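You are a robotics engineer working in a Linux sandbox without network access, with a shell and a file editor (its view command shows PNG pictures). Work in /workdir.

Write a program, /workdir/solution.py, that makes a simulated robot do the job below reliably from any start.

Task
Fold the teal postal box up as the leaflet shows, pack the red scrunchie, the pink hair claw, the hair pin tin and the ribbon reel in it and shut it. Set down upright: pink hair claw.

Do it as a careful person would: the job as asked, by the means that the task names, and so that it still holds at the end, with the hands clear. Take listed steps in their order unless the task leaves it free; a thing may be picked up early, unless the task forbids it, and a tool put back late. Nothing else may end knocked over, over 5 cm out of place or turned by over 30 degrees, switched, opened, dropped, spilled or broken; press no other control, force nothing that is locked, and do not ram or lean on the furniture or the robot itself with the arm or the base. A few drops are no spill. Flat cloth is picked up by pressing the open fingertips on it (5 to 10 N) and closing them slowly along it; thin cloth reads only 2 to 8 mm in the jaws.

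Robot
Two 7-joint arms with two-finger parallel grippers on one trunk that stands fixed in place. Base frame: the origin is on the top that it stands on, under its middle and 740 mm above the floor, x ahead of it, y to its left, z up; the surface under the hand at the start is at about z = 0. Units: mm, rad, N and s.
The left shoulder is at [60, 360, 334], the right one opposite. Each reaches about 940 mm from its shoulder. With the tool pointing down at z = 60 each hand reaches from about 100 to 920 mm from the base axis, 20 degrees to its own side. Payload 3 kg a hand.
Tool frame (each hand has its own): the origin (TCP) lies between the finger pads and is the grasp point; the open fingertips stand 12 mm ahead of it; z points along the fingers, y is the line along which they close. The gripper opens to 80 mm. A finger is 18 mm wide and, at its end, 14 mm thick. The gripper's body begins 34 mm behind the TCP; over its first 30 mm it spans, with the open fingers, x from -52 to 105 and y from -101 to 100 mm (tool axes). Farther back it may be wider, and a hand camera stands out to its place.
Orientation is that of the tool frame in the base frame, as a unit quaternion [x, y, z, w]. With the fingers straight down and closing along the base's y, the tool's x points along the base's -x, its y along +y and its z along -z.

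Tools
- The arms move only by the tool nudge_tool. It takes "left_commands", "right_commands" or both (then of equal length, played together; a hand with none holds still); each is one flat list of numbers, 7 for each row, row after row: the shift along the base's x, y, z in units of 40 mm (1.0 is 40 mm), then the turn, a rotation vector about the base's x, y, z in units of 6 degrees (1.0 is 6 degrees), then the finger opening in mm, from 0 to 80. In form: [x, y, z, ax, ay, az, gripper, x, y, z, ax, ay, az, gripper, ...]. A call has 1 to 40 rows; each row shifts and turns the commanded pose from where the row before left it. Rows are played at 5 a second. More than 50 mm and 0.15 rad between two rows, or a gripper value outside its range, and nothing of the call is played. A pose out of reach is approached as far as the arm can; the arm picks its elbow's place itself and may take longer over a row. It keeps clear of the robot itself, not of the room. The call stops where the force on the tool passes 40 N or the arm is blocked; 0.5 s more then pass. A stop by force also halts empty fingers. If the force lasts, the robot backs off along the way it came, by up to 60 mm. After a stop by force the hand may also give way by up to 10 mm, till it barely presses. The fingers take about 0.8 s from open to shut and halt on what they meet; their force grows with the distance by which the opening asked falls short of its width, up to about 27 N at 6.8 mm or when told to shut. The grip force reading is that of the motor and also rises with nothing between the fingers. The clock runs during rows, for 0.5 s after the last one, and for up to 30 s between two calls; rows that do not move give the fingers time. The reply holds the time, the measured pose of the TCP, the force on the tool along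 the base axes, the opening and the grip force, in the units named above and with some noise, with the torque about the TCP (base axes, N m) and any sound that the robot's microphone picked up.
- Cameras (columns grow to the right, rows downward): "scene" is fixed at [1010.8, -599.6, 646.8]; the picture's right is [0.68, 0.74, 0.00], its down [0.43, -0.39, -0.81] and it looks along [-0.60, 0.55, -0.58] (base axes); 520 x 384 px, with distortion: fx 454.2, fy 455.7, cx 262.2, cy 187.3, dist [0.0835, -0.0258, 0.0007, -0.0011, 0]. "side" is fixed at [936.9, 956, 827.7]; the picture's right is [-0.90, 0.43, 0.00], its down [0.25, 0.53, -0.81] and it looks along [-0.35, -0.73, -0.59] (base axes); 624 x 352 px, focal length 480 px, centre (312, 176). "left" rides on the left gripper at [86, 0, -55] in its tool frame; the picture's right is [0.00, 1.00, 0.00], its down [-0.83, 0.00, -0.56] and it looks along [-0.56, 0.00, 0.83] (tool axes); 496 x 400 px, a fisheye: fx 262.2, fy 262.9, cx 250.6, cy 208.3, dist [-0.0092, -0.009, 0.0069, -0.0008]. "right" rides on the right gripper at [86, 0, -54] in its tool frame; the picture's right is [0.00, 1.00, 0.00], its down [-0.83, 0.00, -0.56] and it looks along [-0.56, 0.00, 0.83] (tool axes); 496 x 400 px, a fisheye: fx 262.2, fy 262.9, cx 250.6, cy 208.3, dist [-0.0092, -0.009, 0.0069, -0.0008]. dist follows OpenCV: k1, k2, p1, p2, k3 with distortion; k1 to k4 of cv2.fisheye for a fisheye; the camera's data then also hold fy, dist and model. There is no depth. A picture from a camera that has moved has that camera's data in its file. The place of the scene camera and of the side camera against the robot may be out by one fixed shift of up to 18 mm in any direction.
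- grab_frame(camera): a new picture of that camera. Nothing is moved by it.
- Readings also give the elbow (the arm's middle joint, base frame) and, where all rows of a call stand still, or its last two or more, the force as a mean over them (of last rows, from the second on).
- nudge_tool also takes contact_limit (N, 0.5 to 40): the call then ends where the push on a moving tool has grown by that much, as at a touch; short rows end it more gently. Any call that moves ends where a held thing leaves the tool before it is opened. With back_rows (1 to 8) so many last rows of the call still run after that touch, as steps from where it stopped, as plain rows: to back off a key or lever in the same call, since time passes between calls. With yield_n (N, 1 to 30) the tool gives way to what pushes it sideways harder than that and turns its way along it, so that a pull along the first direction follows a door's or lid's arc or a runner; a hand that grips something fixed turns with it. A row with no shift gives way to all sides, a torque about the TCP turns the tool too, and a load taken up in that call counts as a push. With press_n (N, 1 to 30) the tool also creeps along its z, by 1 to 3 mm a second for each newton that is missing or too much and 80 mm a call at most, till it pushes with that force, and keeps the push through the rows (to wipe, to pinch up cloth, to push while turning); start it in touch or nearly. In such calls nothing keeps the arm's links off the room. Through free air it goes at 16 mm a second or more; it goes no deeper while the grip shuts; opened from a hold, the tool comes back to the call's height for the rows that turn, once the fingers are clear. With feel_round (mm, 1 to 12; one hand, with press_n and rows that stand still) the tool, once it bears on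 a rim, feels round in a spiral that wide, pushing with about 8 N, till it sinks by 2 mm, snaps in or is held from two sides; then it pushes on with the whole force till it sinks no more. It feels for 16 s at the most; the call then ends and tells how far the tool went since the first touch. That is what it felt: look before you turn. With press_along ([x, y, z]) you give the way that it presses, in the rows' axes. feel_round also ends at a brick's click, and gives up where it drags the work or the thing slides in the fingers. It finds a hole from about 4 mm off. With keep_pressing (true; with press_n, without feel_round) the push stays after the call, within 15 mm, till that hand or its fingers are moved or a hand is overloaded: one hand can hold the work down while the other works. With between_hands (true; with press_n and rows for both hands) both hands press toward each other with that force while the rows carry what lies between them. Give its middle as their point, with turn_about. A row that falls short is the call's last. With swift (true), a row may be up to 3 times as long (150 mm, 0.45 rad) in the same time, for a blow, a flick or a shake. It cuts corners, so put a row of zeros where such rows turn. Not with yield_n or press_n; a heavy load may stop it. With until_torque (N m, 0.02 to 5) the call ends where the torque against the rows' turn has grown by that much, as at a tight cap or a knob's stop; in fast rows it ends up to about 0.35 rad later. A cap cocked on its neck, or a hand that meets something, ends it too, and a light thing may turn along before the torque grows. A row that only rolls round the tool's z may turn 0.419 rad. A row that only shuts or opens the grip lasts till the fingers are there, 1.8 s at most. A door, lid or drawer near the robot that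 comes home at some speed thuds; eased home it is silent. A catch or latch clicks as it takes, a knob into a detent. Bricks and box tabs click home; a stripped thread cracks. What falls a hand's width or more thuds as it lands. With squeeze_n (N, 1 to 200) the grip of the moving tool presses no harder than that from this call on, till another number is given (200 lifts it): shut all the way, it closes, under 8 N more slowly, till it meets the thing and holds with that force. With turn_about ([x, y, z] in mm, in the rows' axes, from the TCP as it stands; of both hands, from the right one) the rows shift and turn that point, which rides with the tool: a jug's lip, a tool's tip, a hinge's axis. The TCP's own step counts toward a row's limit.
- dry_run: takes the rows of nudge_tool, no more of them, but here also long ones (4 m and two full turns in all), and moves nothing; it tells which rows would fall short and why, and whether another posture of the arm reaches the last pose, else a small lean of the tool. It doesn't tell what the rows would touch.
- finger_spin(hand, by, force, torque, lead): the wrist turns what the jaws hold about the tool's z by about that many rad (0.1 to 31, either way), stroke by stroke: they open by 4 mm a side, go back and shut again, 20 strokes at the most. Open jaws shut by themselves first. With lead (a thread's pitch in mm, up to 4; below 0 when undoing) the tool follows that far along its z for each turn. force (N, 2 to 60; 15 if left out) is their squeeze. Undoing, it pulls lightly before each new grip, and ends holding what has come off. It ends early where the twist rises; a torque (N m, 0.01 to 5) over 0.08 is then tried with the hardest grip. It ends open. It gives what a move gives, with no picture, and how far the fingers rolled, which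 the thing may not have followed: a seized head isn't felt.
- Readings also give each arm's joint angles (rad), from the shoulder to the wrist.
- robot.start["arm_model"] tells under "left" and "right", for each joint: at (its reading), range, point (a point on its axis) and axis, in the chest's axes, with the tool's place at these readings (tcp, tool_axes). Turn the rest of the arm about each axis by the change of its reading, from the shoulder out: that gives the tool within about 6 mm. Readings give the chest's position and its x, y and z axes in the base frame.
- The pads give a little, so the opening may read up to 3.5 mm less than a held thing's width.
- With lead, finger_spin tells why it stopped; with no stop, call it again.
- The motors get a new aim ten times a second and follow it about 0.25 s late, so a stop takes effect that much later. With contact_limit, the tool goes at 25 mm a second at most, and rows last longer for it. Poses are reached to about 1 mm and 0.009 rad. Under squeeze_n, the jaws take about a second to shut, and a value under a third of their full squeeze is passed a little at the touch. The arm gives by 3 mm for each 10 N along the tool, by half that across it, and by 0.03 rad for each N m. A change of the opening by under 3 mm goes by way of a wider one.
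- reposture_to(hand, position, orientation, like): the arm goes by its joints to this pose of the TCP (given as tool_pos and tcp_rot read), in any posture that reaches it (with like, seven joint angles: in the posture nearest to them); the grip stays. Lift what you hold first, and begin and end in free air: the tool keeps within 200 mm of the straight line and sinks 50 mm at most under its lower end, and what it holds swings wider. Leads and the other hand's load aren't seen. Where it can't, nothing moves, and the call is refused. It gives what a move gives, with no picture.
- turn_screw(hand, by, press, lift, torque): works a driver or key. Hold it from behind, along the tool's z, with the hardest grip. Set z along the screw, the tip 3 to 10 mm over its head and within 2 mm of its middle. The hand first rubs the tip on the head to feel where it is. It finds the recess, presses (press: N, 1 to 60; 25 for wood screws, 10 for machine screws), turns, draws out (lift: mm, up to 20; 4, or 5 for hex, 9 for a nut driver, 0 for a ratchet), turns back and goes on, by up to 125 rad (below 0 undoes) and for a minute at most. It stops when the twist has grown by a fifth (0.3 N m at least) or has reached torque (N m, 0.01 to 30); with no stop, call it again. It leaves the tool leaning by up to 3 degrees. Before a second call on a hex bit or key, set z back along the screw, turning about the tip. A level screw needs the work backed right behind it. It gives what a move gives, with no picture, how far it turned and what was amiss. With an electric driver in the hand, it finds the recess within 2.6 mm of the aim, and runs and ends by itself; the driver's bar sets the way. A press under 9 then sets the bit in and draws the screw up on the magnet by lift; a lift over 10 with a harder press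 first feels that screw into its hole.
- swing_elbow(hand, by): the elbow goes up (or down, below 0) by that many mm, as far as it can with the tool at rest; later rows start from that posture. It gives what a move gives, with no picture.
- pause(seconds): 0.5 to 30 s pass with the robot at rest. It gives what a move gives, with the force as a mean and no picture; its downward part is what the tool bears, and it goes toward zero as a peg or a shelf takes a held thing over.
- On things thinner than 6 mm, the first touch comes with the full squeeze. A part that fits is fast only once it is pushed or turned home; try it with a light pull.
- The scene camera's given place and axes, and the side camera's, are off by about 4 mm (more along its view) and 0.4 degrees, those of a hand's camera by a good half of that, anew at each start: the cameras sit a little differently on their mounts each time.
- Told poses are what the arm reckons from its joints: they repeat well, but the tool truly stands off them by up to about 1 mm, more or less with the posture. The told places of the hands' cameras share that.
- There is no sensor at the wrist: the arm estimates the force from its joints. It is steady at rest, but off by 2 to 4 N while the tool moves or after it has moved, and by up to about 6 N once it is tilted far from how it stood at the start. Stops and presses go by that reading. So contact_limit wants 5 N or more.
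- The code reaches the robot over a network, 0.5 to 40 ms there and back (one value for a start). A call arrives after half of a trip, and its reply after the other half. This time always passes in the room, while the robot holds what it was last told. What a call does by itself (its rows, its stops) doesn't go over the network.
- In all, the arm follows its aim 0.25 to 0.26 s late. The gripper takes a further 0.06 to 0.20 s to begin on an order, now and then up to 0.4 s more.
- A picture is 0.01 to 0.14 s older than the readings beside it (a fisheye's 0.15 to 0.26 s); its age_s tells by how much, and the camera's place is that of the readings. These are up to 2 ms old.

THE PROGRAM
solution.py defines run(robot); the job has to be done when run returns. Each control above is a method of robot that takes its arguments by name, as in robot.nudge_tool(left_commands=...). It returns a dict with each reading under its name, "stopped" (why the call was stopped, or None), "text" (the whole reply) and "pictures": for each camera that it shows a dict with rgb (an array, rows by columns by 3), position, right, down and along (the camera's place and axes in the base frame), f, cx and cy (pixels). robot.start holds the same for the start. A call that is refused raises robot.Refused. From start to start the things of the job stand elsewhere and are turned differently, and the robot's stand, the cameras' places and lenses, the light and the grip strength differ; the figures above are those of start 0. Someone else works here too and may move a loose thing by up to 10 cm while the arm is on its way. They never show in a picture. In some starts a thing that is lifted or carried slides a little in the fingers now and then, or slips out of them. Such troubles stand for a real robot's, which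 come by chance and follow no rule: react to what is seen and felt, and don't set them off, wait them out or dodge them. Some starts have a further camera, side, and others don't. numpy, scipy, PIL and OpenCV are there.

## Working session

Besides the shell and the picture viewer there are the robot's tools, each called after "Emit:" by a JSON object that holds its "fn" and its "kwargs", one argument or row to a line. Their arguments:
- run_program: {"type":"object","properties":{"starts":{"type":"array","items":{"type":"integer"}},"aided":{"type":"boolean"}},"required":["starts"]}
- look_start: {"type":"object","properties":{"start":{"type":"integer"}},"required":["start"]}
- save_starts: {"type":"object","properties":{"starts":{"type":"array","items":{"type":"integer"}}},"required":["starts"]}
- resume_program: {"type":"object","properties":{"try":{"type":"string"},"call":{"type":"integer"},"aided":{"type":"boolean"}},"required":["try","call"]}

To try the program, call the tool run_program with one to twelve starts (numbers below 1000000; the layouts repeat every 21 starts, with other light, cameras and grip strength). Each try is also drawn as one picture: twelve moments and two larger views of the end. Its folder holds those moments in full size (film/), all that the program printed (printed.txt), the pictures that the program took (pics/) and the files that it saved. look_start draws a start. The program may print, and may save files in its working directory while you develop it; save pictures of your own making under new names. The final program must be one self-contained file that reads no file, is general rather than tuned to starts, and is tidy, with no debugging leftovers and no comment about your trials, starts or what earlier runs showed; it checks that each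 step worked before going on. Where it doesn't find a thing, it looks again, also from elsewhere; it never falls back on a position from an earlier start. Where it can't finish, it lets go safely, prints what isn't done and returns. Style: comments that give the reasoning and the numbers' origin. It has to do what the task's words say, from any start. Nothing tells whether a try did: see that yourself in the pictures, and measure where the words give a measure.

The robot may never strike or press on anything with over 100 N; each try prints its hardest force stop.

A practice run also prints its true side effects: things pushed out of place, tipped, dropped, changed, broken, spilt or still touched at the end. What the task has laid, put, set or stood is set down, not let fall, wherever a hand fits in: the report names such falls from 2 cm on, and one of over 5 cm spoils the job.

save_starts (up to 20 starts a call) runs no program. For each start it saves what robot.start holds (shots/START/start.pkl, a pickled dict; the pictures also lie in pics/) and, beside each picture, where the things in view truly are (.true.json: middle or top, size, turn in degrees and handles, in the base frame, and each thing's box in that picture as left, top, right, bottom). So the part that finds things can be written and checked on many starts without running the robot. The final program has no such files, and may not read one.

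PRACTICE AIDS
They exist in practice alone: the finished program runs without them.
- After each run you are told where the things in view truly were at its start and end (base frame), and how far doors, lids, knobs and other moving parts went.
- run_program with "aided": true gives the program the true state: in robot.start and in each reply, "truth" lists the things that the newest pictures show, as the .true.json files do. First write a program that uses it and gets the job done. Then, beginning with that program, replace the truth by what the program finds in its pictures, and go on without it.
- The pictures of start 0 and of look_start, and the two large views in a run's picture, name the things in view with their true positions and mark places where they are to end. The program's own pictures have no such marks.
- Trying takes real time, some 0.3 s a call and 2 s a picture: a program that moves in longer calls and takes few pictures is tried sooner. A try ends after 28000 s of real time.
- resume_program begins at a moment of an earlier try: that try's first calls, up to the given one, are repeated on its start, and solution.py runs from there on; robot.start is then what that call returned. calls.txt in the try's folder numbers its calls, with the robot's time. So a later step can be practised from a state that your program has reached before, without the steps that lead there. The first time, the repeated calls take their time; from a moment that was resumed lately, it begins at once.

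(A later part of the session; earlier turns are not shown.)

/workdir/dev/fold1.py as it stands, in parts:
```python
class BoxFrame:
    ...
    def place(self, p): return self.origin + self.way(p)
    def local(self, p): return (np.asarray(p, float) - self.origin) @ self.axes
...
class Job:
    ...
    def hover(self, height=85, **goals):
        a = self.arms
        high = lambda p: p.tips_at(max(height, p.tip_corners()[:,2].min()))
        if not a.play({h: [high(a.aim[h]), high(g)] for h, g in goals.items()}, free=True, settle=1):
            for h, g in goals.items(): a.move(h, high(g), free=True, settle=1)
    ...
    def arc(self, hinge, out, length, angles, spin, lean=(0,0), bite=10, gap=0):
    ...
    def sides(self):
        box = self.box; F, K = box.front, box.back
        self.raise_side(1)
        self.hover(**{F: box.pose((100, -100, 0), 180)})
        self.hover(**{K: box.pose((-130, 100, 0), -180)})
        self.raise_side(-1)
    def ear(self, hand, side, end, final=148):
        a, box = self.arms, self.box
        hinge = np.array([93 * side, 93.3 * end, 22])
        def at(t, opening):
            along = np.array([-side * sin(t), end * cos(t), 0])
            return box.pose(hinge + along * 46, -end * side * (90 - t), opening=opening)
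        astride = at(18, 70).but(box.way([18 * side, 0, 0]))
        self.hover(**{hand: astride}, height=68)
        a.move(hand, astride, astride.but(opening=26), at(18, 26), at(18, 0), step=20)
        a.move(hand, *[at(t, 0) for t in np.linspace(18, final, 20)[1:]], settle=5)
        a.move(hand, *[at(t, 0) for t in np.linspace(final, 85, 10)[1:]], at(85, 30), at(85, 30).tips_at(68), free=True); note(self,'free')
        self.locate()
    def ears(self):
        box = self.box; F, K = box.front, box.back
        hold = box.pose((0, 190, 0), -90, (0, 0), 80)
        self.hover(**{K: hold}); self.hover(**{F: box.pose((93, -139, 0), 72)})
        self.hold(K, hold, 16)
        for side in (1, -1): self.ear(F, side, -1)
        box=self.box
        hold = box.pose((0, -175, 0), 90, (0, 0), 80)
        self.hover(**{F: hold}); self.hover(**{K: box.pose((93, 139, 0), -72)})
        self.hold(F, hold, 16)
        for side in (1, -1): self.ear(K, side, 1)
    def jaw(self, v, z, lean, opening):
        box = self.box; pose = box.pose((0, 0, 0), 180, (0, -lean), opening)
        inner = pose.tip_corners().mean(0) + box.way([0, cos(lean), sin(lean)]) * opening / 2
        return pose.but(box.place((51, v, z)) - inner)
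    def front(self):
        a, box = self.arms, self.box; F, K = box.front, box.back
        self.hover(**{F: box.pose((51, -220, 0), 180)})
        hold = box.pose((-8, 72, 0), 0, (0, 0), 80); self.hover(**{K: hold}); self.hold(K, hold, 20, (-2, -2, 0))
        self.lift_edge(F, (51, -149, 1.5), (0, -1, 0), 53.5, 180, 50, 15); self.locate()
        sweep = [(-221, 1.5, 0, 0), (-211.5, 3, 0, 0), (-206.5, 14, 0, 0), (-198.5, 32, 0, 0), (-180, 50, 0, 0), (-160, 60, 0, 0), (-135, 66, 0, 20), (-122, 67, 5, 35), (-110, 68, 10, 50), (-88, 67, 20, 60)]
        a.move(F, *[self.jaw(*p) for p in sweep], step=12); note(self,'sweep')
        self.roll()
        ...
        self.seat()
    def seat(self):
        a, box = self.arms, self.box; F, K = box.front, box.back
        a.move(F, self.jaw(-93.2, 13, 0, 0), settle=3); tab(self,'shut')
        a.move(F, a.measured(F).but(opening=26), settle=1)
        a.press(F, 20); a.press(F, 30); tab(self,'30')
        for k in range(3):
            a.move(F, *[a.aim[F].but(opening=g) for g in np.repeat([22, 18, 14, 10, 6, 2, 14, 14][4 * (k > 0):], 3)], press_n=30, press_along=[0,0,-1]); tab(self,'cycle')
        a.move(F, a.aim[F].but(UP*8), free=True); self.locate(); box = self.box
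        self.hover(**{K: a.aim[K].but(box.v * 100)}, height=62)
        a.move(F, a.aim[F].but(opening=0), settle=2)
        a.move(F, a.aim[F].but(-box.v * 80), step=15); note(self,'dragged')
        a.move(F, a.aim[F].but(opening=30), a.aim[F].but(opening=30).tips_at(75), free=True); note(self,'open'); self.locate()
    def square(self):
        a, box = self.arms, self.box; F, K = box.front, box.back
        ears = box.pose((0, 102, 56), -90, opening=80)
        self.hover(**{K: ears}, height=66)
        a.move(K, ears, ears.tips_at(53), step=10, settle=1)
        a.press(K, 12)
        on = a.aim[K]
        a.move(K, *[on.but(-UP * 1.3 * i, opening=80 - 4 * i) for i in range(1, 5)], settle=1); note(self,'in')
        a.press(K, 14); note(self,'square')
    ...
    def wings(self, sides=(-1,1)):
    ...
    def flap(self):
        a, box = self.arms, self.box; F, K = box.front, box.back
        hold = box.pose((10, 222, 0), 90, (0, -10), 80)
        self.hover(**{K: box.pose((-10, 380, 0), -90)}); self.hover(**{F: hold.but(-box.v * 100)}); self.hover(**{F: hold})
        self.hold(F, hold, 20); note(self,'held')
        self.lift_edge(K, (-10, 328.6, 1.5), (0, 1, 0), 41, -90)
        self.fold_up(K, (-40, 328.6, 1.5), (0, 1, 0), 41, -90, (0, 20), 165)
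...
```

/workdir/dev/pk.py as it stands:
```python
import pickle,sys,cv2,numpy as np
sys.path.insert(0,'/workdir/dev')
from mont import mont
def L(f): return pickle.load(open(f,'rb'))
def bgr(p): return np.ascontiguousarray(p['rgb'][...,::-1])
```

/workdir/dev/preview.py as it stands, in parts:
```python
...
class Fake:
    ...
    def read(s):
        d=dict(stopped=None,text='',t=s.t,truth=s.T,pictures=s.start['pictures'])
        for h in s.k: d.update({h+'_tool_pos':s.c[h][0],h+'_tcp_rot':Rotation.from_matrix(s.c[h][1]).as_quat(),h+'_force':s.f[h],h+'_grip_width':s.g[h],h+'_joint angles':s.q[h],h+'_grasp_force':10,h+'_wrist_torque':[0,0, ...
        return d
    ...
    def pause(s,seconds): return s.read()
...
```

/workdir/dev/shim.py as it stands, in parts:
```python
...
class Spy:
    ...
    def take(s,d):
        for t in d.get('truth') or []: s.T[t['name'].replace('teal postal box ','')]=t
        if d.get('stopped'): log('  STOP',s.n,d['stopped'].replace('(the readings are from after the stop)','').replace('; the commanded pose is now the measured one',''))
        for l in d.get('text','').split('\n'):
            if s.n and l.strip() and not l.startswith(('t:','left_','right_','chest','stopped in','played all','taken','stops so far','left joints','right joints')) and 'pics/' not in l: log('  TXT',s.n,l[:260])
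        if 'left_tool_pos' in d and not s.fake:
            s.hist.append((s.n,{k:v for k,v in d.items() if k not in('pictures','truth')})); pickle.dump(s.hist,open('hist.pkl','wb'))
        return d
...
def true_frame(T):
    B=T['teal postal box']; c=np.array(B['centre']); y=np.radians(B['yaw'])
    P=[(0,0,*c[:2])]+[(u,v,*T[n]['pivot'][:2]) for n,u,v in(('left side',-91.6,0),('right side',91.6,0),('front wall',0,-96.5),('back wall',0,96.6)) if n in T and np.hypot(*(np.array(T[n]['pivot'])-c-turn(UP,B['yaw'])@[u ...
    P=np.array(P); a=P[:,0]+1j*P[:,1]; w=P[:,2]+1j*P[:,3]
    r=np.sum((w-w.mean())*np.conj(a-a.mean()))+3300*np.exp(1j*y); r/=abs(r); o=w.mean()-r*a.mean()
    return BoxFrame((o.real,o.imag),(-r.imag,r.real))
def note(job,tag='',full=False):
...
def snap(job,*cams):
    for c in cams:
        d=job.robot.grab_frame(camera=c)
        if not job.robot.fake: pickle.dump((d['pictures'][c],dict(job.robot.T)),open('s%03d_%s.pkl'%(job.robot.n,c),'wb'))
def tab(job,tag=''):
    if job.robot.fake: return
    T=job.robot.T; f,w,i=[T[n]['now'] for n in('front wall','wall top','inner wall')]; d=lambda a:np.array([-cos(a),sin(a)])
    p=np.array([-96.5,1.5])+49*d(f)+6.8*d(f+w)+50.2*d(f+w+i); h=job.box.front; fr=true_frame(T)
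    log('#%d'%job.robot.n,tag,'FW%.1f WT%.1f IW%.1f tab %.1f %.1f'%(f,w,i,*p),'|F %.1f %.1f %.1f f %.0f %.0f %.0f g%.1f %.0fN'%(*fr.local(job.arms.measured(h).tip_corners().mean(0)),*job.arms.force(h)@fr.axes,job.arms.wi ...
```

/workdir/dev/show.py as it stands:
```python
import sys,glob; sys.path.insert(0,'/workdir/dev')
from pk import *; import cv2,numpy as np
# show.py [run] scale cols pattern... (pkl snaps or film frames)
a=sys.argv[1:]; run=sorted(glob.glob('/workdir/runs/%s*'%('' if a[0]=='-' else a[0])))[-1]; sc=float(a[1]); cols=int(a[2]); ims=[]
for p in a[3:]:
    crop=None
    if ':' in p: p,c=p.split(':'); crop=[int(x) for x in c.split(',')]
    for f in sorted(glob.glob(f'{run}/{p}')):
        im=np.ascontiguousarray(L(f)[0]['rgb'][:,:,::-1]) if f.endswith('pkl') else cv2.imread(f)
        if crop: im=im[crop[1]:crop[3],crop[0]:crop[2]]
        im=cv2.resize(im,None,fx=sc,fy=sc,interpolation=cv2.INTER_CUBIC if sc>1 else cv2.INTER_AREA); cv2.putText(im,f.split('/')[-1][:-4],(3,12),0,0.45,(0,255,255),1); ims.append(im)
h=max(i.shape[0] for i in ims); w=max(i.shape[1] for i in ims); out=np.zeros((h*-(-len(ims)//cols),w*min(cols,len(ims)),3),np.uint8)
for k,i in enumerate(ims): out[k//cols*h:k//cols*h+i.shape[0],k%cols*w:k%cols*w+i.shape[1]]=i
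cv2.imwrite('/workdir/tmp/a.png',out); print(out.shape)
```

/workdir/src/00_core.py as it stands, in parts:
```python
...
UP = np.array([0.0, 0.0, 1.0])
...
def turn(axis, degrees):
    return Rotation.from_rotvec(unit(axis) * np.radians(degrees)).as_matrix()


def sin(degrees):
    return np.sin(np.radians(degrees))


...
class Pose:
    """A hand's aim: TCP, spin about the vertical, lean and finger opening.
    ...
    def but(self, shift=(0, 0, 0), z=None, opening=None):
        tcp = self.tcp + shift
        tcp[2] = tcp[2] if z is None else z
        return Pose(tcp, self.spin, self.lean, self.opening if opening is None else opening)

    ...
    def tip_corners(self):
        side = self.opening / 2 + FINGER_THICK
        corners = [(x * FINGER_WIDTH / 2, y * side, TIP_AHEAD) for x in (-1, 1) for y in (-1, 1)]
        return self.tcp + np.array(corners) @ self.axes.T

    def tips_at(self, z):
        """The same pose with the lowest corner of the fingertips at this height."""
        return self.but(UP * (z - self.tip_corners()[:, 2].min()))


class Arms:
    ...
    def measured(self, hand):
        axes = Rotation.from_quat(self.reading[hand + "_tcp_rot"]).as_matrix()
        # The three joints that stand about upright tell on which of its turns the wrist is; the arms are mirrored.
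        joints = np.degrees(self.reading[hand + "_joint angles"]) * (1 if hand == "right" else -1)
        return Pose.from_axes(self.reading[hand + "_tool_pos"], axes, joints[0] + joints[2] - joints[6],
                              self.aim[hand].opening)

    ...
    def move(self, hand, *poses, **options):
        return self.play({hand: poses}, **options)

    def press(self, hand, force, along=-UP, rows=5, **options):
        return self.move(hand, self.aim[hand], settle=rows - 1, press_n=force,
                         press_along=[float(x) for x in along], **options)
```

Emit:
{"fn": "resume_program", "kwargs": {
  "try": "044_start4",
  "call": 118,
  "aided": true
}}

```text
start 4: the program ran to its end; ended at 401 s after 64 calls; force stops 0; side effects: post box lid is still touched; picture: runs/051_start4/film.png
truly, at the start (base frame, mm): teal postal box middle [526.0, 61.0, 2.0], turned 5.0 degrees; red scrunchie middle [495.0, -223.0, 14.0], its own corners [[517.0, -240.0, 14.0], [516.0, -204.0, 13.0], [472.0, -204.0, 13.0], [471.0, -238.0, 14.0]], 73% lying open; teal postal box inside top [526.0, 63.0, 3.0], turned 5.0 degrees; pink hair claw middle [491.0, -305.0, 19.0], turned 87.0 degrees; hair pin tin middle [401.0, -301.0, 14.0], turned 87.0 degrees; ribbon reel middle [405.0, -219.0, 15.0], turned 87.0 degrees; teal postal box right side middle [642.0, 71.0, 2.0], turned to 0.0 degrees (shut 90.0, open 0.0); teal postal box right back ear middle [632.0, 191.0, 2.0], turned to 0.0 degrees (shut 90.0, open 0.0); teal postal box back wall middle [516.0, 182.0, 2.0], turned to -0.0 degrees (shut 90.0, open 0.0); teal postal box right front ear middle [652.0, -51.0, 2.0], turned to -0.0 degrees (shut 90.0, open 0.0); teal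 postal box front wall middle [536.0, -60.0, 2.0], turned to -0.0 degrees (shut 90.0, open 0.0); order tray middle [448.0, -262.0, 6.0], turned 87.0 degrees; teal postal box right lid wing middle [612.0, 310.0, 2.0], turned to 0.0 degrees (shut 90.0, open 0.0); teal postal box wall top middle [539.0, -87.0, 2.0], turned to -0.0 degrees (shut 90.0, open 0.0); teal postal box left side middle [411.0, 52.0, 2.0], turned to 0.0 degrees (shut 90.0, open 0.0); teal postal box lid middle [507.0, 298.0, 2.0], turned to 0.0 degrees (shut 90.0, open 0.0)
truly, at the end (base frame, mm): teal postal box middle [540.0, -14.0, 2.0], turned 4.0 degrees; red scrunchie middle [495.0, -223.0, 14.0], its own corners [[517.0, -240.0, 14.0], [516.0, -204.0, 13.0], [472.0, -204.0, 13.0], [471.0, -238.0, 14.0]], 73% lying open; teal postal box inside top [540.0, -12.0, 3.0], turned 4.0 degrees; pink hair claw middle [491.0, -305.0, 19.0], turned 87.0 degrees; hair pin tin middle [401.0, -301.0, 14.0], turned 87.0 degrees; ribbon reel middle [405.0, -219.0, 15.0], turned 87.0 degrees; teal postal box lid middle [522.0, 223.0, 1.0], turned to 0.1 degrees (shut 90.0, open 0.0); teal postal box right lid wing middle [607.0, 232.0, 21.0], turned to 94.4 degrees (shut 90.0, open 0.0); teal postal box lid flap middle [516.0, 311.0, 21.0], turned to 97.6 degrees (shut 90.0, open 0.0); teal postal box left lid wing middle [436.0, 220.0, 21.0], turned to 93.0 degrees (shut 90.0, open 0.0); teal postal box back wall middle [531.0, 107.0, 2.0], turned to -0.1 degrees (shut 90.0, open 0.0); teal postal box right back ear middle [598.0, 90.0, 27.0], turned to 76.9 degrees (shut 90.0, open 0.0); teal postal box left back ear middle [468.0, 81.0, 27.0], turned to 76.5 degrees (shut 90.0, open 0.0); teal scrunchie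 middle [365.0, 508.0, 14.0], its own corners [[377.0, 483.0, 15.0], [388.0, 525.0, 13.0], [345.0, 528.0, 13.0], [352.0, 482.0, 14.0]], 71% lying open; teal postal box right side middle [632.0, -7.0, 26.0], turned to 88.8 degrees (shut 90.0, open 0.0); teal postal box left side middle [448.0, -21.0, 26.0], turned to 88.8 degrees (shut 90.0, open 0.0)
truly, parts that move: teal postal box right side turns from 90 (shut) to 0 (open) degrees: 0 at the start, 0 to 88.9 on the way, 88.8 at the end; teal postal box right back ear turns from 90 (shut) to 0 (open) degrees: 0 at the start, 0 to 76.9 on the way, 76.9 at the end; teal postal box back wall turns from 90 (shut) to 0 (open) degrees: -0 at the start, -0.2 to -0 on the way, -0.1 at the end; teal postal box right front ear turns from 90 (shut) to 0 (open) degrees: -0 at the start, -0 to 89.6 on the way, 89.6 at the end; teal postal box front wall turns from 90 (shut) to 0 (open) degrees: -0 at the start, -0 to 89.5 on the way, 89.5 at the end; teal postal box right lid wing turns from 90 (shut) to 0 (open) degrees: 0 at the start, 0 to 158.2 on the way, 94.4 at the end; teal postal box wall top turns from 90 (shut) to 0 (open) degrees: -0 at the start, -0 to 82.5 on the way, 82.3 at the end; teal postal box left side turns from 90 (shut) to 0 (open) degrees: 0 at the start, 0 to 88.9 on the way, 88.8 at the end
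```

```bash
cd /workdir && dev/log | cut -c1-220
```

```text
#6 t273 held box 533 -17 3.7 LS89 RS89 RFE90 LBE77 RBE77 FW90 WT82 IW97 |F -140 235 65.0 f 0 -2 1 g0 |K 58 250 6.3 f -1 0 16 g80
#8 t277 table box 533 -17 3.7  |F -141 242 0.7 f -3 -0 8 g0 |K 58 249 6.3 f -1 1 16 g80
#11 t281 edge 0.7 box 534 -16 3.3  |F -137 242 0.5 f -15 -1 7 g0 |K 58 250 6.5 f 4 1 14 g80
#12 t283 lift box 539 -16 3.3 TILT2 LW32 RW2 |F -130 242 29.8 f -11 1 -1 g0 |K 55 249 7.3 f 9 1 14 g80
#15 t288 touch box 538 -16 3.7 LW10 |F -134 206 3.1 f -11 -1 3 g0 |K 55 249 6.3 f 5 0 14 g80
#16 t290 raised box 538 -16 3.8 LW53 |F -120 206 29.6 f -9 0 1 g0 |K 55 249 6.3 f 5 0 14 g80
#18 t293 bent box 538 -16 3.8 LW156 |F -68 207 14.3 f -2 1 6 g0 |K 55 249 6.3 f 5 -0 13 g80
#19 t306 free box 538 -16 3.8 LW93 |F -104 206 73.0 f -2 0 1 g0 |K 55 249 6.3 f 5 -1 13 g80
#25 t314 held box 538 -16 3.7  |F -39 223 6.4 f -7 -4 19 g80 |K 136 235 78.2 f -1 -1 -0 g0
#27 t318 table box 538 -16 3.7  |F -39 222 6.4 f -7 -4 19 g80 |K 142 228 0.6 f -0 -0 2 g0
#30 t322 edge 0.5 box 536 -14 3.6  |F -41 222 6.3 f -9 -4 19 g80 |K 136 229 3.8 f 16 1 -0 g0
#31 t324 SLIP box 536 -14 3.7 RW11 |F -40 223 6.4 f -7 -1 17 g80 |K 110 226 28.9 f -0 -1 -1 g0
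#35 t330 edge 0.5 box 536 -13 3.8 RW17 |F -40 222 6.4 f -10 -2 17 g80 |K 135 226 4.5 f 15 -2 3 g0
#36 t332 lift box 536 -13 3.8 RW67 |F -40 222 6.3 f -10 -1 17 g80 |K 112 226 31.1 f 7 1 3 g0
#39 t337 touch box 536 -13 3.8 RW35 |F -40 222 6.3 f -8 0 16 g80 |K 127 271 9.8 f 5 -2 2 g0
#40 t339 raised box 537 -13 3.8 TILT1 RW84 |F -40 222 7.3 f -8 -0 18 g80 |K 99 272 31.4 f 5 -0 -4 g0
#42 t342 bent box 537 -13 3.8 RW158 |F -40 222 6.3 f -7 -0 17 g80 |K 67 271 14.8 f 0 2 4 g0
#43 t354 free box 537 -13 3.8 RW94 |F -40 222 6.3 f -6 0 18 g80 |K 102 270 75.3 f -0 -0 -1 g0
#50 t369 held box 537 -13 3.9  |F 11 222 4.6 f -5 -2 21 g80 |K -10 380 84.2 f -1 1 -1 g0
#52 t373 table box 537 -13 4.1  |F 11 222 4.6 f -5 -1 20 g80 |K -8 382 0.5 f -0 -0 5 g0
#55 t377 edge 0.5 box 538 -14 3.6  |F 9 221 4.6 f -3 -5 20 g80 |K -13 377 1.4 f -3 15 -1 g0
#56 t379 lift box 540 -16 4.3 FL50 |F 11 222 4.4 f -3 -8 21 g80 |K -10 365 32.1 f -2 11 7 g0
#59 t383 touch box 540 -14 4.2 FL32 |F 11 222 4.6 f -0 -3 19 g80 |K -40 368 6.8 f -2 3 2 g0
#60 t386 raised box 540 -14 4.3 FL90 |F 11 222 4.6 f 0 -3 19 g80 |K -41 338 30.7 f -1 2 0 g0
#62 t388 bent box 540 -14 4.3 FL163 |F 11 222 4.6 f -0 -3 18 g80 |K -40 309 10.0 f -0 -1 7 g0
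#63 t401 free box 540 -14 4.3 FL98 |F 11 222 4.9 f -0 -3 18 g80 |K -41 344 72.9 f 1 -1 -2 g0
```

```bash
cd /workdir && cat >> dev/fold1.py <<'E'
    def grip_front(self, u=0):
        a, box = self.arms, self.box; F = box.front
        grip = box.pose((u, -93.1, 28), 180, opening=40)
        self.hover(**{F: grip}, height=70)
        a.move(F, grip, grip.but(opening=0), settle=1, step=15)
    def back(self):
        a, box = self.arms, self.box; F, K = box.front, box.back
        self.grip_front(); note(self,'front')
        hinge = np.array([0, 96.6, 1.5])
        def on_flap(t, opening):
            tips = turn((1, 0, 0), t) @ [0, 229.5 - t / 10, 18]
            pose = box.pose((0, 0, 0), -180, (0, -8 - t), opening)
            return pose.but(box.place(hinge + tips) - pose.tip_corners().mean(0))
        self.hover(**{K: on_flap(0, 40)}, height=60)
        a.move(K, on_flap(0, 40), on_flap(0, 0), step=15, settle=1); note(self,'pinched')
        for t in (15, 30, 42):
            a.move(K, on_flap(t - 7, 0), on_flap(t, 0), step=15); note(self,'lift')
        a.move(K, on_flap(42, 50), on_flap(42, 50).but(-on_flap(42, 50).axes[:, 2] * 50), step=15, free=True); note(self,'free')
        path = lambda ts: [p.but(opening=60) for p in self.arc(hinge, (0, 1, 0), 228, ts, -90, (0, 30), bite=20)]
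        start = path([5])[0].but(box.v * 25).tips_at(20)
        self.hover(**{K: start.but(box.v * 20)}, height=190)
        a.move(K, start)
        for t in range(20, 121, 20):
            a.move(K, *path([t - 15, t - 10, t - 5, t]), step=25); note(self,'push %d' % t)
        snap(self, 'scene')
E
dev/mk <<'E'
    job.back()
E
python3 dev/preview.py 4,533,-16,3
```

```text
4,533,-16,3 t=35 push 20@28 ltable=6; push 120@35 arms=23
```

Emit:
{"fn": "resume_program", "kwargs": {
  "try": "051_start4",
  "call": 182,
  "aided": true
}}

```text
start 4: the program ran to its end; ended at 427 s after 11 calls; force stops 1, the hardest at 40 N; side effects: post box front is still touched; post box inner is still touched; picture: runs/052_start4/film.png
truly, at the start (base frame, mm): teal postal box middle [526.0, 61.0, 2.0], turned 5.0 degrees; red scrunchie middle [495.0, -223.0, 14.0], its own corners [[517.0, -240.0, 14.0], [516.0, -204.0, 13.0], [472.0, -204.0, 13.0], [471.0, -238.0, 14.0]], 73% lying open; teal postal box inside top [526.0, 63.0, 3.0], turned 5.0 degrees; pink hair claw middle [491.0, -305.0, 19.0], turned 87.0 degrees; hair pin tin middle [401.0, -301.0, 14.0], turned 87.0 degrees; ribbon reel middle [405.0, -219.0, 15.0], turned 87.0 degrees; teal postal box right side middle [642.0, 71.0, 2.0], turned to 0.0 degrees (shut 90.0, open 0.0); teal postal box right back ear middle [632.0, 191.0, 2.0], turned to 0.0 degrees (shut 90.0, open 0.0); teal postal box back wall middle [516.0, 182.0, 2.0], turned to -0.0 degrees (shut 90.0, open 0.0); teal postal box right front ear middle [652.0, -51.0, 2.0], turned to -0.0 degrees (shut 90.0, open 0.0); teal postal box front wall middle [536.0, -60.0, 2.0], turned to -0.0 degrees (shut 90.0, open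 0.0); order tray middle [448.0, -262.0, 6.0], turned 87.0 degrees; teal postal box right lid wing middle [612.0, 310.0, 2.0], turned to 0.0 degrees (shut 90.0, open 0.0); teal postal box wall top middle [539.0, -87.0, 2.0], turned to -0.0 degrees (shut 90.0, open 0.0); teal postal box left side middle [411.0, 52.0, 2.0], turned to 0.0 degrees (shut 90.0, open 0.0); teal postal box lid middle [507.0, 298.0, 2.0], turned to 0.0 degrees (shut 90.0, open 0.0)
truly, at the end (base frame, mm): teal postal box middle [540.0, -14.0, 2.0], turned 4.0 degrees; red scrunchie middle [495.0, -223.0, 14.0], its own corners [[517.0, -240.0, 14.0], [516.0, -204.0, 13.0], [472.0, -204.0, 13.0], [471.0, -238.0, 14.0]], 73% lying open; teal postal box inside top [540.0, -12.0, 3.0], turned 4.0 degrees; pink hair claw middle [491.0, -305.0, 19.0], turned 87.0 degrees; hair pin tin middle [401.0, -301.0, 14.0], turned 87.0 degrees; ribbon reel middle [405.0, -219.0, 15.0], turned 87.0 degrees; teal postal box wall top middle [547.0, -107.0, 51.0], turned to 80.9 degrees (shut 90.0, open 0.0); teal postal box inner wall middle [547.0, -104.0, 27.0], turned to 99.5 degrees (shut 90.0, open 0.0); teal postal box front wall middle [547.0, -111.0, 26.0], turned to 89.6 degrees (shut 90.0, open 0.0); teal postal box lid flap middle [516.0, 309.0, 46.0], turned to 92.0 degrees (shut 90.0, open 0.0); teal postal box right front ear middle [610.0, -103.0, 27.0], turned to 89.6 degrees (shut 90.0, open 0.0); teal postal box lid middle [523.0, 222.0, 14.0], turned to 7.6 degrees (shut 90.0, open 0.0); teal postal box left lid wing middle [437.0, 216.0, 33.0], turned to 93.0 degrees (shut 90.0, open 0.0); teal postal box left side middle [448.0, -21.0, 26.0], turned to 88.8 degrees (shut 90.0, open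 0.0); teal postal box right lid wing middle [608.0, 229.0, 33.0], turned to 94.4 degrees (shut 90.0, open 0.0); teal postal box right side middle [632.0, -7.0, 26.0], turned to 88.8 degrees (shut 90.0, open 0.0)
truly, parts that move: teal postal box right side turns from 90 (shut) to 0 (open) degrees: 0 at the start, 0 to 88.9 on the way, 88.8 at the end; teal postal box right back ear turns from 90 (shut) to 0 (open) degrees: 0 at the start, 0 to 76.9 on the way, 76.8 at the end; teal postal box back wall turns from 90 (shut) to 0 (open) degrees: -0 at the start, -0.2 to -0 on the way, -0.1 at the end; teal postal box right front ear turns from 90 (shut) to 0 (open) degrees: -0 at the start, -0 to 90 on the way, 89.6 at the end; teal postal box front wall turns from 90 (shut) to 0 (open) degrees: -0 at the start, -0 to 90.1 on the way, 89.6 at the end; teal postal box right lid wing turns from 90 (shut) to 0 (open) degrees: 0 at the start, 0 to 158.2 on the way, 94.4 at the end; teal postal box wall top turns from 90 (shut) to 0 (open) degrees: -0 at the start, -0 to 82.5 on the way, 80.9 at the end; teal postal box left side turns from 90 (shut) to 0 (open) degrees: 0 at the start, 0 to 88.9 on the way, 88.8 at the end
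```

```bash
cd /workdir && dev/log | cut -c1-220
```

```text
#2 t407 front box 540 -14 4.3 LS89 RS89 RFE90 LBE76 RBE77 FW90 WT82 IW98 LW93 RW94 FL98 |F -0 -93 28.4 f -1 5 1 g9 |K -41 344 72.4 f 0 0 0 g0
#4 t413 pinched box 540 -14 4.3  |F -0 -94 28.4 f -3 2 2 g9 |K -1 326 19.3 f 0 1 -0 g3
#5 t415 lift box 540 -14 4.2 LID8 |F -0 -93 28.3 f -0 -0 2 g9 |K -1 313 77.6 f -0 1 0 g3
#6 t416 lift box 540 -15 4.1 LID18 FL95 |F 0 -93 28.2 f -1 -1 3 g9 |K -1 285 130.5 f -1 1 1 g3
#7 t418 lift box 540 -14 4.1 LID32 FL92 |F -0 -94 28.3 f -2 1 2 g9 |K -2 252 165.2 f 1 -3 -0 g3
#8 t420 free box 540 -14 4.2 IW99 LID6 |F -0 -93 28.3 f -1 0 4 g9 |K -1 213 197.4 f 1 -3 1 g50
  STOP 11 stopped in row 3 (left hand): the force on the tool passed its limit at 40 N 
```

```bash
cd /workdir && python3 - <<'E'
s=open('dev/fold1.py').read()
s=s.replace("229.5 - t / 10, 18]","229.5 + min(t / 10, 1), 18]")
s=s.replace("start = path([5])[0].but(box.v * 25).tips_at(20)","start = path([12])[0].but(box.v * 25).tips_at(25)")
s=s.replace("for t in range(20, 121, 20):","for t in range(30, 111, 20):")
open('dev/fold1.py','w').write(s)
s=open('dev/shim.py').read()
s=s.replace("""        if d.get('stopped'): log""","""        N={t['name'].replace('teal postal box ','') for t in d.get('truth') or []}
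        if 'lid' in N and 'back wall' not in N and 'teal postal box' in s.T:
            p=true_frame(s.T).local(s.T['lid']['pivot']); s.T['back wall']=dict(now=np.degrees(np.arctan2(p[2]-1.5,p[1]-96.6)),pivot=[0,0,0])
        if d.get('stopped'): log""")
open('dev/shim.py','w').write(s)
E
dev/mk <<'E'
    job.back()
E
python3 dev/preview.py 4,533,-16,3
```

```text
4,533,-16,3 t=34 
```

Emit:
{"fn": "resume_program", "kwargs": {
  "try": "051_start4",
  "call": 182,
  "aided": true
}}

```text
start 4: the program ran to its end; ended at 433 s after 16 calls; force stops 0; side effects: post box front is still touched; post box inner is still touched; picture: runs/053_start4/film.png
truly, at the start (base frame, mm): teal postal box middle [526.0, 61.0, 2.0], turned 5.0 degrees; red scrunchie middle [495.0, -223.0, 14.0], its own corners [[517.0, -240.0, 14.0], [516.0, -204.0, 13.0], [472.0, -204.0, 13.0], [471.0, -238.0, 14.0]], 73% lying open; teal postal box inside top [526.0, 63.0, 3.0], turned 5.0 degrees; pink hair claw middle [491.0, -305.0, 19.0], turned 87.0 degrees; hair pin tin middle [401.0, -301.0, 14.0], turned 87.0 degrees; ribbon reel middle [405.0, -219.0, 15.0], turned 87.0 degrees; teal postal box right side middle [642.0, 71.0, 2.0], turned to 0.0 degrees (shut 90.0, open 0.0); teal postal box right back ear middle [632.0, 191.0, 2.0], turned to 0.0 degrees (shut 90.0, open 0.0); teal postal box back wall middle [516.0, 182.0, 2.0], turned to -0.0 degrees (shut 90.0, open 0.0); teal postal box right front ear middle [652.0, -51.0, 2.0], turned to -0.0 degrees (shut 90.0, open 0.0); teal postal box front wall middle [536.0, -60.0, 2.0], turned to -0.0 degrees (shut 90.0, open 0.0); order tray middle [448.0, -262.0, 6.0], turned 87.0 degrees; teal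 postal box right lid wing middle [612.0, 310.0, 2.0], turned to 0.0 degrees (shut 90.0, open 0.0); teal postal box wall top middle [539.0, -87.0, 2.0], turned to -0.0 degrees (shut 90.0, open 0.0); teal postal box left side middle [411.0, 52.0, 2.0], turned to 0.0 degrees (shut 90.0, open 0.0); teal postal box lid middle [507.0, 298.0, 2.0], turned to 0.0 degrees (shut 90.0, open 0.0)
truly, at the end (base frame, mm): teal postal box middle [540.0, -14.0, 2.0], turned 4.0 degrees; red scrunchie middle [495.0, -223.0, 14.0], its own corners [[517.0, -240.0, 14.0], [516.0, -204.0, 13.0], [472.0, -204.0, 13.0], [471.0, -238.0, 14.0]], 73% lying open; teal postal box inside top [540.0, -12.0, 3.0], turned 4.0 degrees; pink hair claw middle [491.0, -305.0, 19.0], turned 87.0 degrees; hair pin tin middle [401.0, -301.0, 14.0], turned 87.0 degrees; ribbon reel middle [405.0, -219.0, 15.0], turned 87.0 degrees; teal postal box wall top middle [547.0, -107.0, 51.0], turned to 79.9 degrees (shut 90.0, open 0.0); teal postal box inner wall middle [547.0, -103.0, 28.0], turned to 100.5 degrees (shut 90.0, open 0.0); teal postal box front wall middle [547.0, -110.0, 26.0], turned to 89.7 degrees (shut 90.0, open 0.0); teal postal box right front ear middle [610.0, -102.0, 27.0], turned to 89.6 degrees (shut 90.0, open 0.0); teal postal box right side middle [632.0, -7.0, 26.0], turned to 88.9 degrees (shut 90.0, open 0.0); teal postal box left side middle [449.0, -20.0, 26.0], turned to 88.9 degrees (shut 90.0, open 0.0); order tray middle [448.0, -262.0, 6.0], turned 87.0 degrees; teal postal box left back ear middle [468.0, 81.0, 27.0], turned to 76.7 degrees (shut 90.0, open 0.0); teal postal box right back ear middle [598.0, 90.0, 27.0], turned to 76.9 degrees (shut 90.0, open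 0.0); teal postal box back wall middle [531.0, 107.0, 2.0], turned to 0.1 degrees (shut 90.0, open 0.0)
truly, parts that move: teal postal box right side turns from 90 (shut) to 0 (open) degrees: 0 at the start, 0 to 88.9 on the way, 88.9 at the end; teal postal box right back ear turns from 90 (shut) to 0 (open) degrees: 0 at the start, 0 to 76.9 on the way, 76.9 at the end; teal postal box back wall turns from 90 (shut) to 0 (open) degrees: -0 at the start, -0.1 to 0.1 on the way, 0.1 at the end; teal postal box right front ear turns from 90 (shut) to 0 (open) degrees: -0 at the start, -0 to 89.6 on the way, 89.6 at the end; teal postal box front wall turns from 90 (shut) to 0 (open) degrees: -0 at the start, -0 to 90.5 on the way, 89.7 at the end; teal postal box right lid wing turns from 90 (shut) to 0 (open) degrees: 0 at the start, 0 to 94.4 on the way, 94.4 at the end; teal postal box wall top turns from 90 (shut) to 0 (open) degrees: -0 at the start, -0 to 82.2 on the way, 79.9 at the end; teal postal box left side turns from 90 (shut) to 0 (open) degrees: 0 at the start, 0 to 88.9 on the way, 88.9 at the end
```

```bash
cd /workdir && dev/log | cut -c1-220; python3 dev/show.py - 1 2 'film/11*' 's0*'
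```

```text
#2 t407 front box 540 -13 4.1 LS89 RS89 LBE76 RBE77 FW90 WT82 IW98 LW93 RW94 FL98 |F 1 -93 28.0 f -1 4 1 g9 |K -42 343 72.4 f 0 -0 0 g0
#4 t413 pinched box 541 -14 4.0  |F 1 -93 28.0 f -3 1 1 g9 |K -2 326 19.1 f 0 1 -1 g3
#5 t415 lift box 540 -13 4.0 BW10 LID8 FL96 |F 1 -94 28.0 f -0 2 2 g9 |K -3 314 78.1 f -0 -1 -0 g3
#6 t416 lift box 540 -13 4.0 TILT1 BW20 LID16 |F 1 -94 28.0 f -2 1 2 g9 |K -2 287 131.7 f -1 -1 -0 g3
#7 t418 lift box 540 -13 4.0 TILT2 FW90 BW26 LID29 FL93 |F 1 -94 28.1 f -2 2 2 g9 |K -2 255 168.6 f 1 -3 -1 g3
#8 t420 free box 540 -13 4.0 FW90 WT80 IW100 BW1 LID5 |F 1 -94 28.1 f -2 2 3 g9 |K -2 217 201.3 f 0 -2 -0 g50
#11 t427 push 30 box 540 -13 4.1 LID6 FL98 |F 1 -94 28.1 f -1 3 2 g9 |K -2 292 91.4 f -1 -1 -1 g60
#12 t429 push 50 box 540 -14 4.0  |F 1 -93 28.1 f -1 2 1 g9 |K -2 242 153.1 f -2 0 0 g60
#13 t430 push 70 box 540 -14 4.0  |F 1 -93 28.1 f -2 2 0 g9 |K -1 176 191.1 f 0 -1 1 g60
#14 t432 push 90 box 540 -14 4.1  |F 1 -93 28.1 f -2 3 2 g9 |K -1 106 204.6 f -2 -1 1 g60
#15 t433 push 110 box 540 -13 4.1  |F 1 -94 28.2 f -2 3 3 g9 |K -0 34 192.6 f -1 1 -0 g60
(400, 1280, 3)
```

```bash
cd /workdir && python3 - <<'E'
s=open('dev/fold1.py').read()
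s=s.replace("""np.linspace(18, final, 20)[1:]], settle=5)
""","""np.linspace(18, final, 20)[1:]], settle=5)
        if end > 0: self.robot.pause(seconds=15); note(self,'bent')
""")
s=s.replace("self.ear(K, side, 1)","self.ear(K, side, 1, 153)")
s=s.replace("(0, 102, 56)","(0, 92.5, 56)")
open('dev/fold1.py','w').write(s)
s=open('dev/shim.py').read()
s=s.replace("np.arctan2(p[2]-1.5,p[1]-96.6)","np.arctan2(p[2]-2*s.T['teal postal box']['centre'][2]+2,p[1]-96.6)")
open('dev/shim.py','w').write(s)
E
dev/mk <<'E'
    job.hover(330,**{K:box.pose((-60,130,330),0,(30,0),80),F:box.pose((0,-250,330),90)}); snap(job,K); job.locate(); job.sides(); job.ears(); job.front(); job.wings(); job.flap(); job.back()
E
```

```text
(no output)
```

Emit:
{"fn": "run_program", "kwargs": {
  "starts": [4],
  "aided": true
}}

```text
start 4: the program ran to its end; ended at 468 s after 193 calls; force stops 0; side effects: none; picture: runs/054_start4/film.png
truly, at the start (base frame, mm): teal postal box middle [526.0, 61.0, 2.0], turned 5.0 degrees; red scrunchie middle [495.0, -223.0, 14.0], its own corners [[517.0, -240.0, 14.0], [516.0, -204.0, 13.0], [472.0, -204.0, 13.0], [471.0, -238.0, 14.0]], 73% lying open; teal postal box inside top [526.0, 63.0, 3.0], turned 5.0 degrees; pink hair claw middle [491.0, -305.0, 19.0], turned 87.0 degrees; hair pin tin middle [401.0, -301.0, 14.0], turned 87.0 degrees; ribbon reel middle [405.0, -219.0, 15.0], turned 87.0 degrees; teal postal box right side middle [642.0, 71.0, 2.0], turned to 0.0 degrees (shut 90.0, open 0.0); teal postal box right back ear middle [632.0, 191.0, 2.0], turned to 0.0 degrees (shut 90.0, open 0.0); teal postal box back wall middle [516.0, 182.0, 2.0], turned to -0.0 degrees (shut 90.0, open 0.0); teal postal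 box right front ear middle [652.0, -51.0, 2.0], turned to -0.0 degrees (shut 90.0, open 0.0); teal postal box front wall middle [536.0, -60.0, 2.0], turned to -0.0 degrees (shut 90.0, open 0.0); order tray middle [448.0, -262.0, 6.0], turned 87.0 degrees; teal postal box right lid wing middle [612.0, 310.0, 2.0], turned to 0.0 degrees (shut 90.0, open 0.0); teal postal box wall top middle [539.0, -87.0, 2.0], turned to -0.0 degrees (shut 90.0, open 0.0); teal postal box left side middle [411.0, 52.0, 2.0], turned to 0.0 degrees (shut 90.0, open 0.0); teal postal box lid middle [507.0, 298.0, 2.0], turned to 0.0 degrees (shut 90.0, open 0.0)
truly, at the end (base frame, mm): teal postal box middle [545.0, -48.0, 2.0], turned 5.0 degrees; red scrunchie middle [495.0, -223.0, 14.0], its own corners [[517.0, -240.0, 14.0], [516.0, -204.0, 13.0], [472.0, -204.0, 13.0], [471.0, -238.0, 14.0]], 73% lying open; teal postal box inside top [545.0, -46.0, 3.0], turned 5.0 degrees; pink hair claw middle [491.0, -305.0, 19.0], turned 87.0 degrees; hair pin tin middle [401.0, -301.0, 14.0], turned 87.0 degrees; ribbon reel middle [405.0, -219.0, 15.0], turned 87.0 degrees; teal postal box inner wall middle [554.0, -160.0, 51.0], turned to 73.1 degrees (shut 90.0, open 0.0); teal postal box front wall middle [554.0, -163.0, 18.0], turned to 40.8 degrees (shut 90.0, open 0.0); teal postal box left front ear middle [486.0, -153.0, 30.0], turned to 77.5 degrees (shut 90.0, open 0.0); teal postal box wall top middle [556.0, -182.0, 37.0], turned to 40.5 degrees (shut 90.0, open 0.0); teal postal box right front ear middle [619.0, -142.0, 30.0], turned to 77.7 degrees (shut 90.0, open 0.0); teal postal box left side middle [450.0, -56.0, 26.0], turned to 81.6 degrees (shut 90.0, open 0.0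); teal postal box right side middle [639.0, -40.0, 26.0], turned to 81.8 degrees (shut 90.0, open 0.0); teal postal box left back ear middle [469.0, 42.0, 30.0], turned to 85.1 degrees (shut 90.0, open 0.0); teal postal box right back ear middle [604.0, 54.0, 30.0], turned to 83.8 degrees (shut 90.0, open 0.0); order tray middle [448.0, -262.0, 6.0], turned 87.0 degrees
truly, parts that move: teal postal box right side turns from 90 (shut) to 0 (open) degrees: 0 at the start, 0 to 137.4 on the way, 81.8 at the end; teal postal box right back ear turns from 90 (shut) to 0 (open) degrees: 0 at the start, -6 to 147.2 on the way, 83.8 at the end; teal postal box back wall turns from 90 (shut) to 0 (open) degrees: -0 at the start, -0.8 to 0.4 on the way, -0 at the end; teal postal box right front ear turns from 90 (shut) to 0 (open) degrees: -0 at the start, -6 to 146.3 on the way, 77.7 at the end; teal postal box front wall turns from 90 (shut) to 0 (open) degrees: -0 at the start, -1.8 to 90.6 on the way, 40.8 at the end; teal postal box right lid wing turns from 90 (shut) to 0 (open) degrees: 0 at the start, 0 to 158.3 on the way, 94.4 at the end; teal postal box wall top turns from 90 (shut) to 0 (open) degrees: -0 at the start, -0.3 to 71.1 on the way, 40.5 at the end; teal postal box left side turns from 90 (shut) to 0 (open) degrees: 0 at the start, 0 to 137 on the way, 81.6 at the end
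```

```bash
cd /workdir && dev/log | grep -v -E ' (held|table|edge|touch|raised) ' | cut -c1-170
```

```text
#12 t21 lift box 524 59 4.0 RS49 |F 132 -15 39.0 f 11 -2 9 g0 |K -80 -0 6.9 f -13 1 22 g80
  TXT 17 right hand out of reach, approached as far as the arm can: row 5 (row 5: the arm would meet the robot's body; short by 2.0 mm and 0.0 rad)
#17 t29 lift box 524 59 4.0 RS57 |F 128 -13 24.8 f 6 2 1 g0 |K -79 -1 6.8 f -9 1 20 g80
#22 t37 bent box 525 59 4.1 RS137 RFE-6 RBE-6 |F 76 -67 30.1 f 1 2 10 g0 |K -79 -0 6.8 f -7 1 21 g80
#23 t49 free box 525 59 4.1 RS82 RFE-1 RBE-1 |F 125 -67 67.4 f 1 1 2 g0 |K -80 -0 7.0 f -8 2 22 g80
#35 t70 SLIP box 527 61 3.5 LS13 |F 63 -31 3.1 f 7 -1 17 g80 |K -131 7 36.6 f -2 -0 -1 g0
#40 t78 lift box 527 61 3.0 LS62 |F 63 -30 3.1 f 7 -0 18 g80 |K -125 5 34.5 f -6 0 -3 g0
#45 t86 bent box 527 62 3.0 LS137 LBE-5 |F 63 -31 3.1 f 5 -1 18 g80 |K -77 85 26.7 f -3 -1 8 g0
#46 t98 free box 527 62 3.2 LS81 LBE-1 |F 63 -30 3.2 f 4 -2 19 g80 |K -129 86 69.3 f -2 0 -1 g0
#55 t123 free box 528 61 3.0 RS88 RFE78 |F 46 -98 68.2 f -2 3 -1 g30 |K -0 190 3.5 f -2 -1 10 g80
#59 t138 free box 527 61 2.9 LS88 LFE78 |F -46 -97 68.0 f -1 1 1 g30 |K -0 190 3.5 f -2 -1 11 g80
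#69 t162 bent box 529 62 2.6 LS81 RS85 RBE147 |F 1 -176 3.2 f -3 1 16 g80 |K 69 54 21.9 f -4 3 2 g4
#70 t183 free box 529 62 2.8 RS82 RBE86 |F 1 -176 3.2 f -2 1 16 g80 |K 45 97 68.3 f -2 -0 0 g30
#75 t199 bent box 527 63 3.2 LS85 LBE148 FW-2 IW1 |F 1 -176 3.2 f -3 3 17 g80 |K -67 53 22.7 f 3 0 1 g4
#76 t220 free box 527 63 3.0 LS82 LBE86 FW0 |F 1 -176 3.2 f -4 4 16 g80 |K -45 97 68.2 f -0 2 -1 g30
#87 t239 lift box 528 63 3.5 WT18 IW38 |F 51 -193 44.2 f 3 -7 3 g0 |K -8 72 3.4 f -1 8 19 g80
#92 t246 lift box 528 63 3.5 FW8 WT18 IW46 |F 50 -180 41.7 f -0 -2 4 g0 |K -8 72 3.4 f -0 8 20 g80
#94 t252 sweep box 528 62 3.5 LS78 RS78 LFE86 RFE86 FW78 IW60 |F 52 -116 57.8 f -3 2 3 g60 |K -8 72 3.5 f -0 6 18 g80
#95 t254 up box 528 62 3.6 LFE89 RFE89 FW88 IW64 |F 51 -78 54.0 f -2 2 2 g54 |K -8 72 3.5 f 1 5 17 g80
#99 t263 in box 528 62 3.7 LS87 RS85 LBE88 FW87 IW66 |F 51 -79 53.7 f -4 1 2 g54 |K 2 92 45.9 f -3 -0 13 g67
#100 t264 square box 528 62 3.7 LS91 RS89 |F 51 -79 53.7 f -4 1 2 g54 |K 1 93 42.6 f -4 0 12 g61
#101 t266 roll box 528 62 3.5 IW120 |F 52 -81 24.6 f -4 1 5 g37 |K 1 93 42.5 f -3 1 13 g61
#107 t275 roll box 528 61 3.7 LS87 RS87 FW90 WT33 IW124 |F 52 -87 18.6 f -2 2 12 g22 |K 1 77 3.7 f -3 3 14 g70
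#108 shut FW90.6 WT51.7 IW124.2 tab -87.5 4.5 |F 52.2 -92.2 14.7 f -1 -1 6 g10.4 24N
#111 30 FW90.5 WT56.6 IW108.7 tab -78.0 5.5 |F 53.3 -90.7 9.2 f -10 2 29 g26.2 1N
#112 cycle FW89.5 WT70.7 IW103.8 tab -85.3 2.9 |F 53.9 -91.3 7.8 f -8 -1 29 g14.2 1N
#113 cycle FW89.5 WT70.5 IW103.9 tab -85.2 2.9 |F 53.9 -91.5 7.8 f -9 1 29 g14.1 0N
#114 cycle FW89.6 WT70.7 IW103.9 tab -85.4 2.8 |F 54.1 -91.3 7.8 f -9 -2 30 g13.9 0N
#118 t300 dragged box 535 -15 3.2 TILT1 LS88 RS88 WT71 IW109 BW1 |F 54 -93 8.1 f -1 6 14 g9 |K -4 253 56.4 f 1 -2 -2 g70
#119 t303 open box 534 -25 2.8 TILT7 RS88 FW80 WT40 IW83 BW-30 LID3 |F 54 -85 69.8 f -1 2 0 g31 |K -4 263 56.4 f -0 -0 0 g70
#131 t328 lift box 540 -17 3.1 TILT4 LW17 RW4 |F -134 235 28.2 f -19 1 1 g0 |K 58 242 7.8 f 12 -1 16 g80
#137 t337 bent box 537 -17 2.9  |F -69 197 9.8 f -1 2 2 g0 |K 57 242 6.4 f 5 -2 16 g80
#138 t350 free box 537 -17 2.9  |F -105 197 73.2 f -0 2 1 g0 |K 57 242 6.4 f 5 -0 16 g80
#150 t367 lift box 534 -15 3.4 RW50 |F -38 223 6.4 f -10 -2 20 g79 |K 121 226 34.0 f 10 1 4 g0
#156 t377 bent box 535 -14 3.1 RW158 |F -39 223 6.4 f -7 -0 20 g80 |K 68 270 13.9 f -3 -1 7 g0
#157 t390 free box 535 -14 3.1 RW94 |F -39 223 6.4 f -7 -1 20 g80 |K 104 270 74.1 f -2 -1 -1 g0
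#170 t414 lift box 538 -17 3.7 FL49 |F 12 223 4.4 f -5 -8 22 g80 |K -8 364 32.5 f -2 9 7 g0
#176 t424 bent box 538 -15 3.6 FL160 |F 12 223 4.6 f -3 -4 21 g80 |K -40 309 10.3 f 0 -0 7 g0
#177 t437 free box 538 -15 3.7 FL95 |F 12 222 4.6 f -3 -3 21 g80 |K -39 344 72.7 f -2 -0 -0 g0
#179 t443 front box 543 -46 4.8 LS82 LFE78 RFE78 FW41 IW73 |F -5 -62 27.7 f 1 3 3 g0 |K -36 375 72.4 f -1 -1 -0 g0
#181 t449 pinched box 545 -48 4.8  |F -6 -60 27.7 f -1 2 3 g0 |K 2 360 19.4 f -2 -1 0 g0
#182 t450 lift box 545 -48 4.8  |F -6 -60 27.7 f -2 1 2 g0 |K 2 348 78.8 f -1 -2 -0 g0
#183 t452 lift box 545 -48 4.8  |F -6 -60 27.7 f -1 1 2 g0 |K 1 320 132.4 f -0 -2 0 g0
#184 t453 lift box 545 -48 4.8  |F -6 -60 27.7 f -2 1 2 g0 |K 1 290 168.8 f -0 -2 0 g0
#185 t455 free box 545 -48 4.8  |F -6 -60 27.7 f -2 1 2 g0 |K -0 250 201.0 f 0 -3 -0 g50
#188 t463 push 30 box 545 -48 4.8  |F -6 -60 27.7 f -2 0 1 g0 |K 1 326 91.8 f -1 -1 0 g60
#189 t464 push 50 box 545 -48 4.8  |F -6 -60 27.7 f -2 0 0 g0 |K -0 275 152.7 f -1 1 0 g60
#190 t466 push 70 box 545 -48 4.8  |F -6 -60 27.7 f -2 1 1 g0 |K -1 210 192.3 f -2 -2 0 g60
#191 t467 push 90 box 545 -48 4.8  |F -6 -60 27.7 f -2 1 1 g0 |K -2 139 204.6 f -1 -2 -2 g60
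#192 t468 push 110 box 545 -48 4.8  |F -6 -60 27.8 f -2 1 0 g0 |K -4 68 192.6 f -1 0 -0 g60
```

```bash
cd /workdir && python3 - <<'E'
s=open('dev/fold1.py').read()
old=s[s.index("    def seat"):s.index("        a.move(F, a.aim[F].but(UP*8)")]
s=s.replace(old,'''    def seat(self):
        a, box = self.arms, self.box; F, K = box.front, box.back
        a.move(F, self.jaw(-93.2, 13, 0, 0), settle=3); tab(self,'shut')
        a.move(F, a.measured(F).but(opening=11), settle=1); tab(self,'11')
        a.press(F, 20); a.press(F, 30); tab(self,'30')
        for k in range(3):
            p = a.aim[F]
            rock = lambda t: Pose(p.tcp - box.u * 34 * sin(t), p.spin, p.lean + box.u[:2] * t, 11)
            a.move(F, *[rock(t) for t in (1, 2, 3, 2, 1, 0, -1, -2, -3, -2, -1, 0, 0, 0)], press_n=30, press_along=[0,0,-1]); tab(self,'rock')
        a.move(F, a.aim[F].but(-UP * 2), step=0.5, settle=5); tab(self,'more')
    def drag(self):
        a, box = self.arms, self.box; F, K = box.front, box.back
''')
open('dev/fold1.py','w').write(s)
E
dev/mk <<'E'
    job.robot.strict=False
    job.seat()
E
```

```text
(no output)
```

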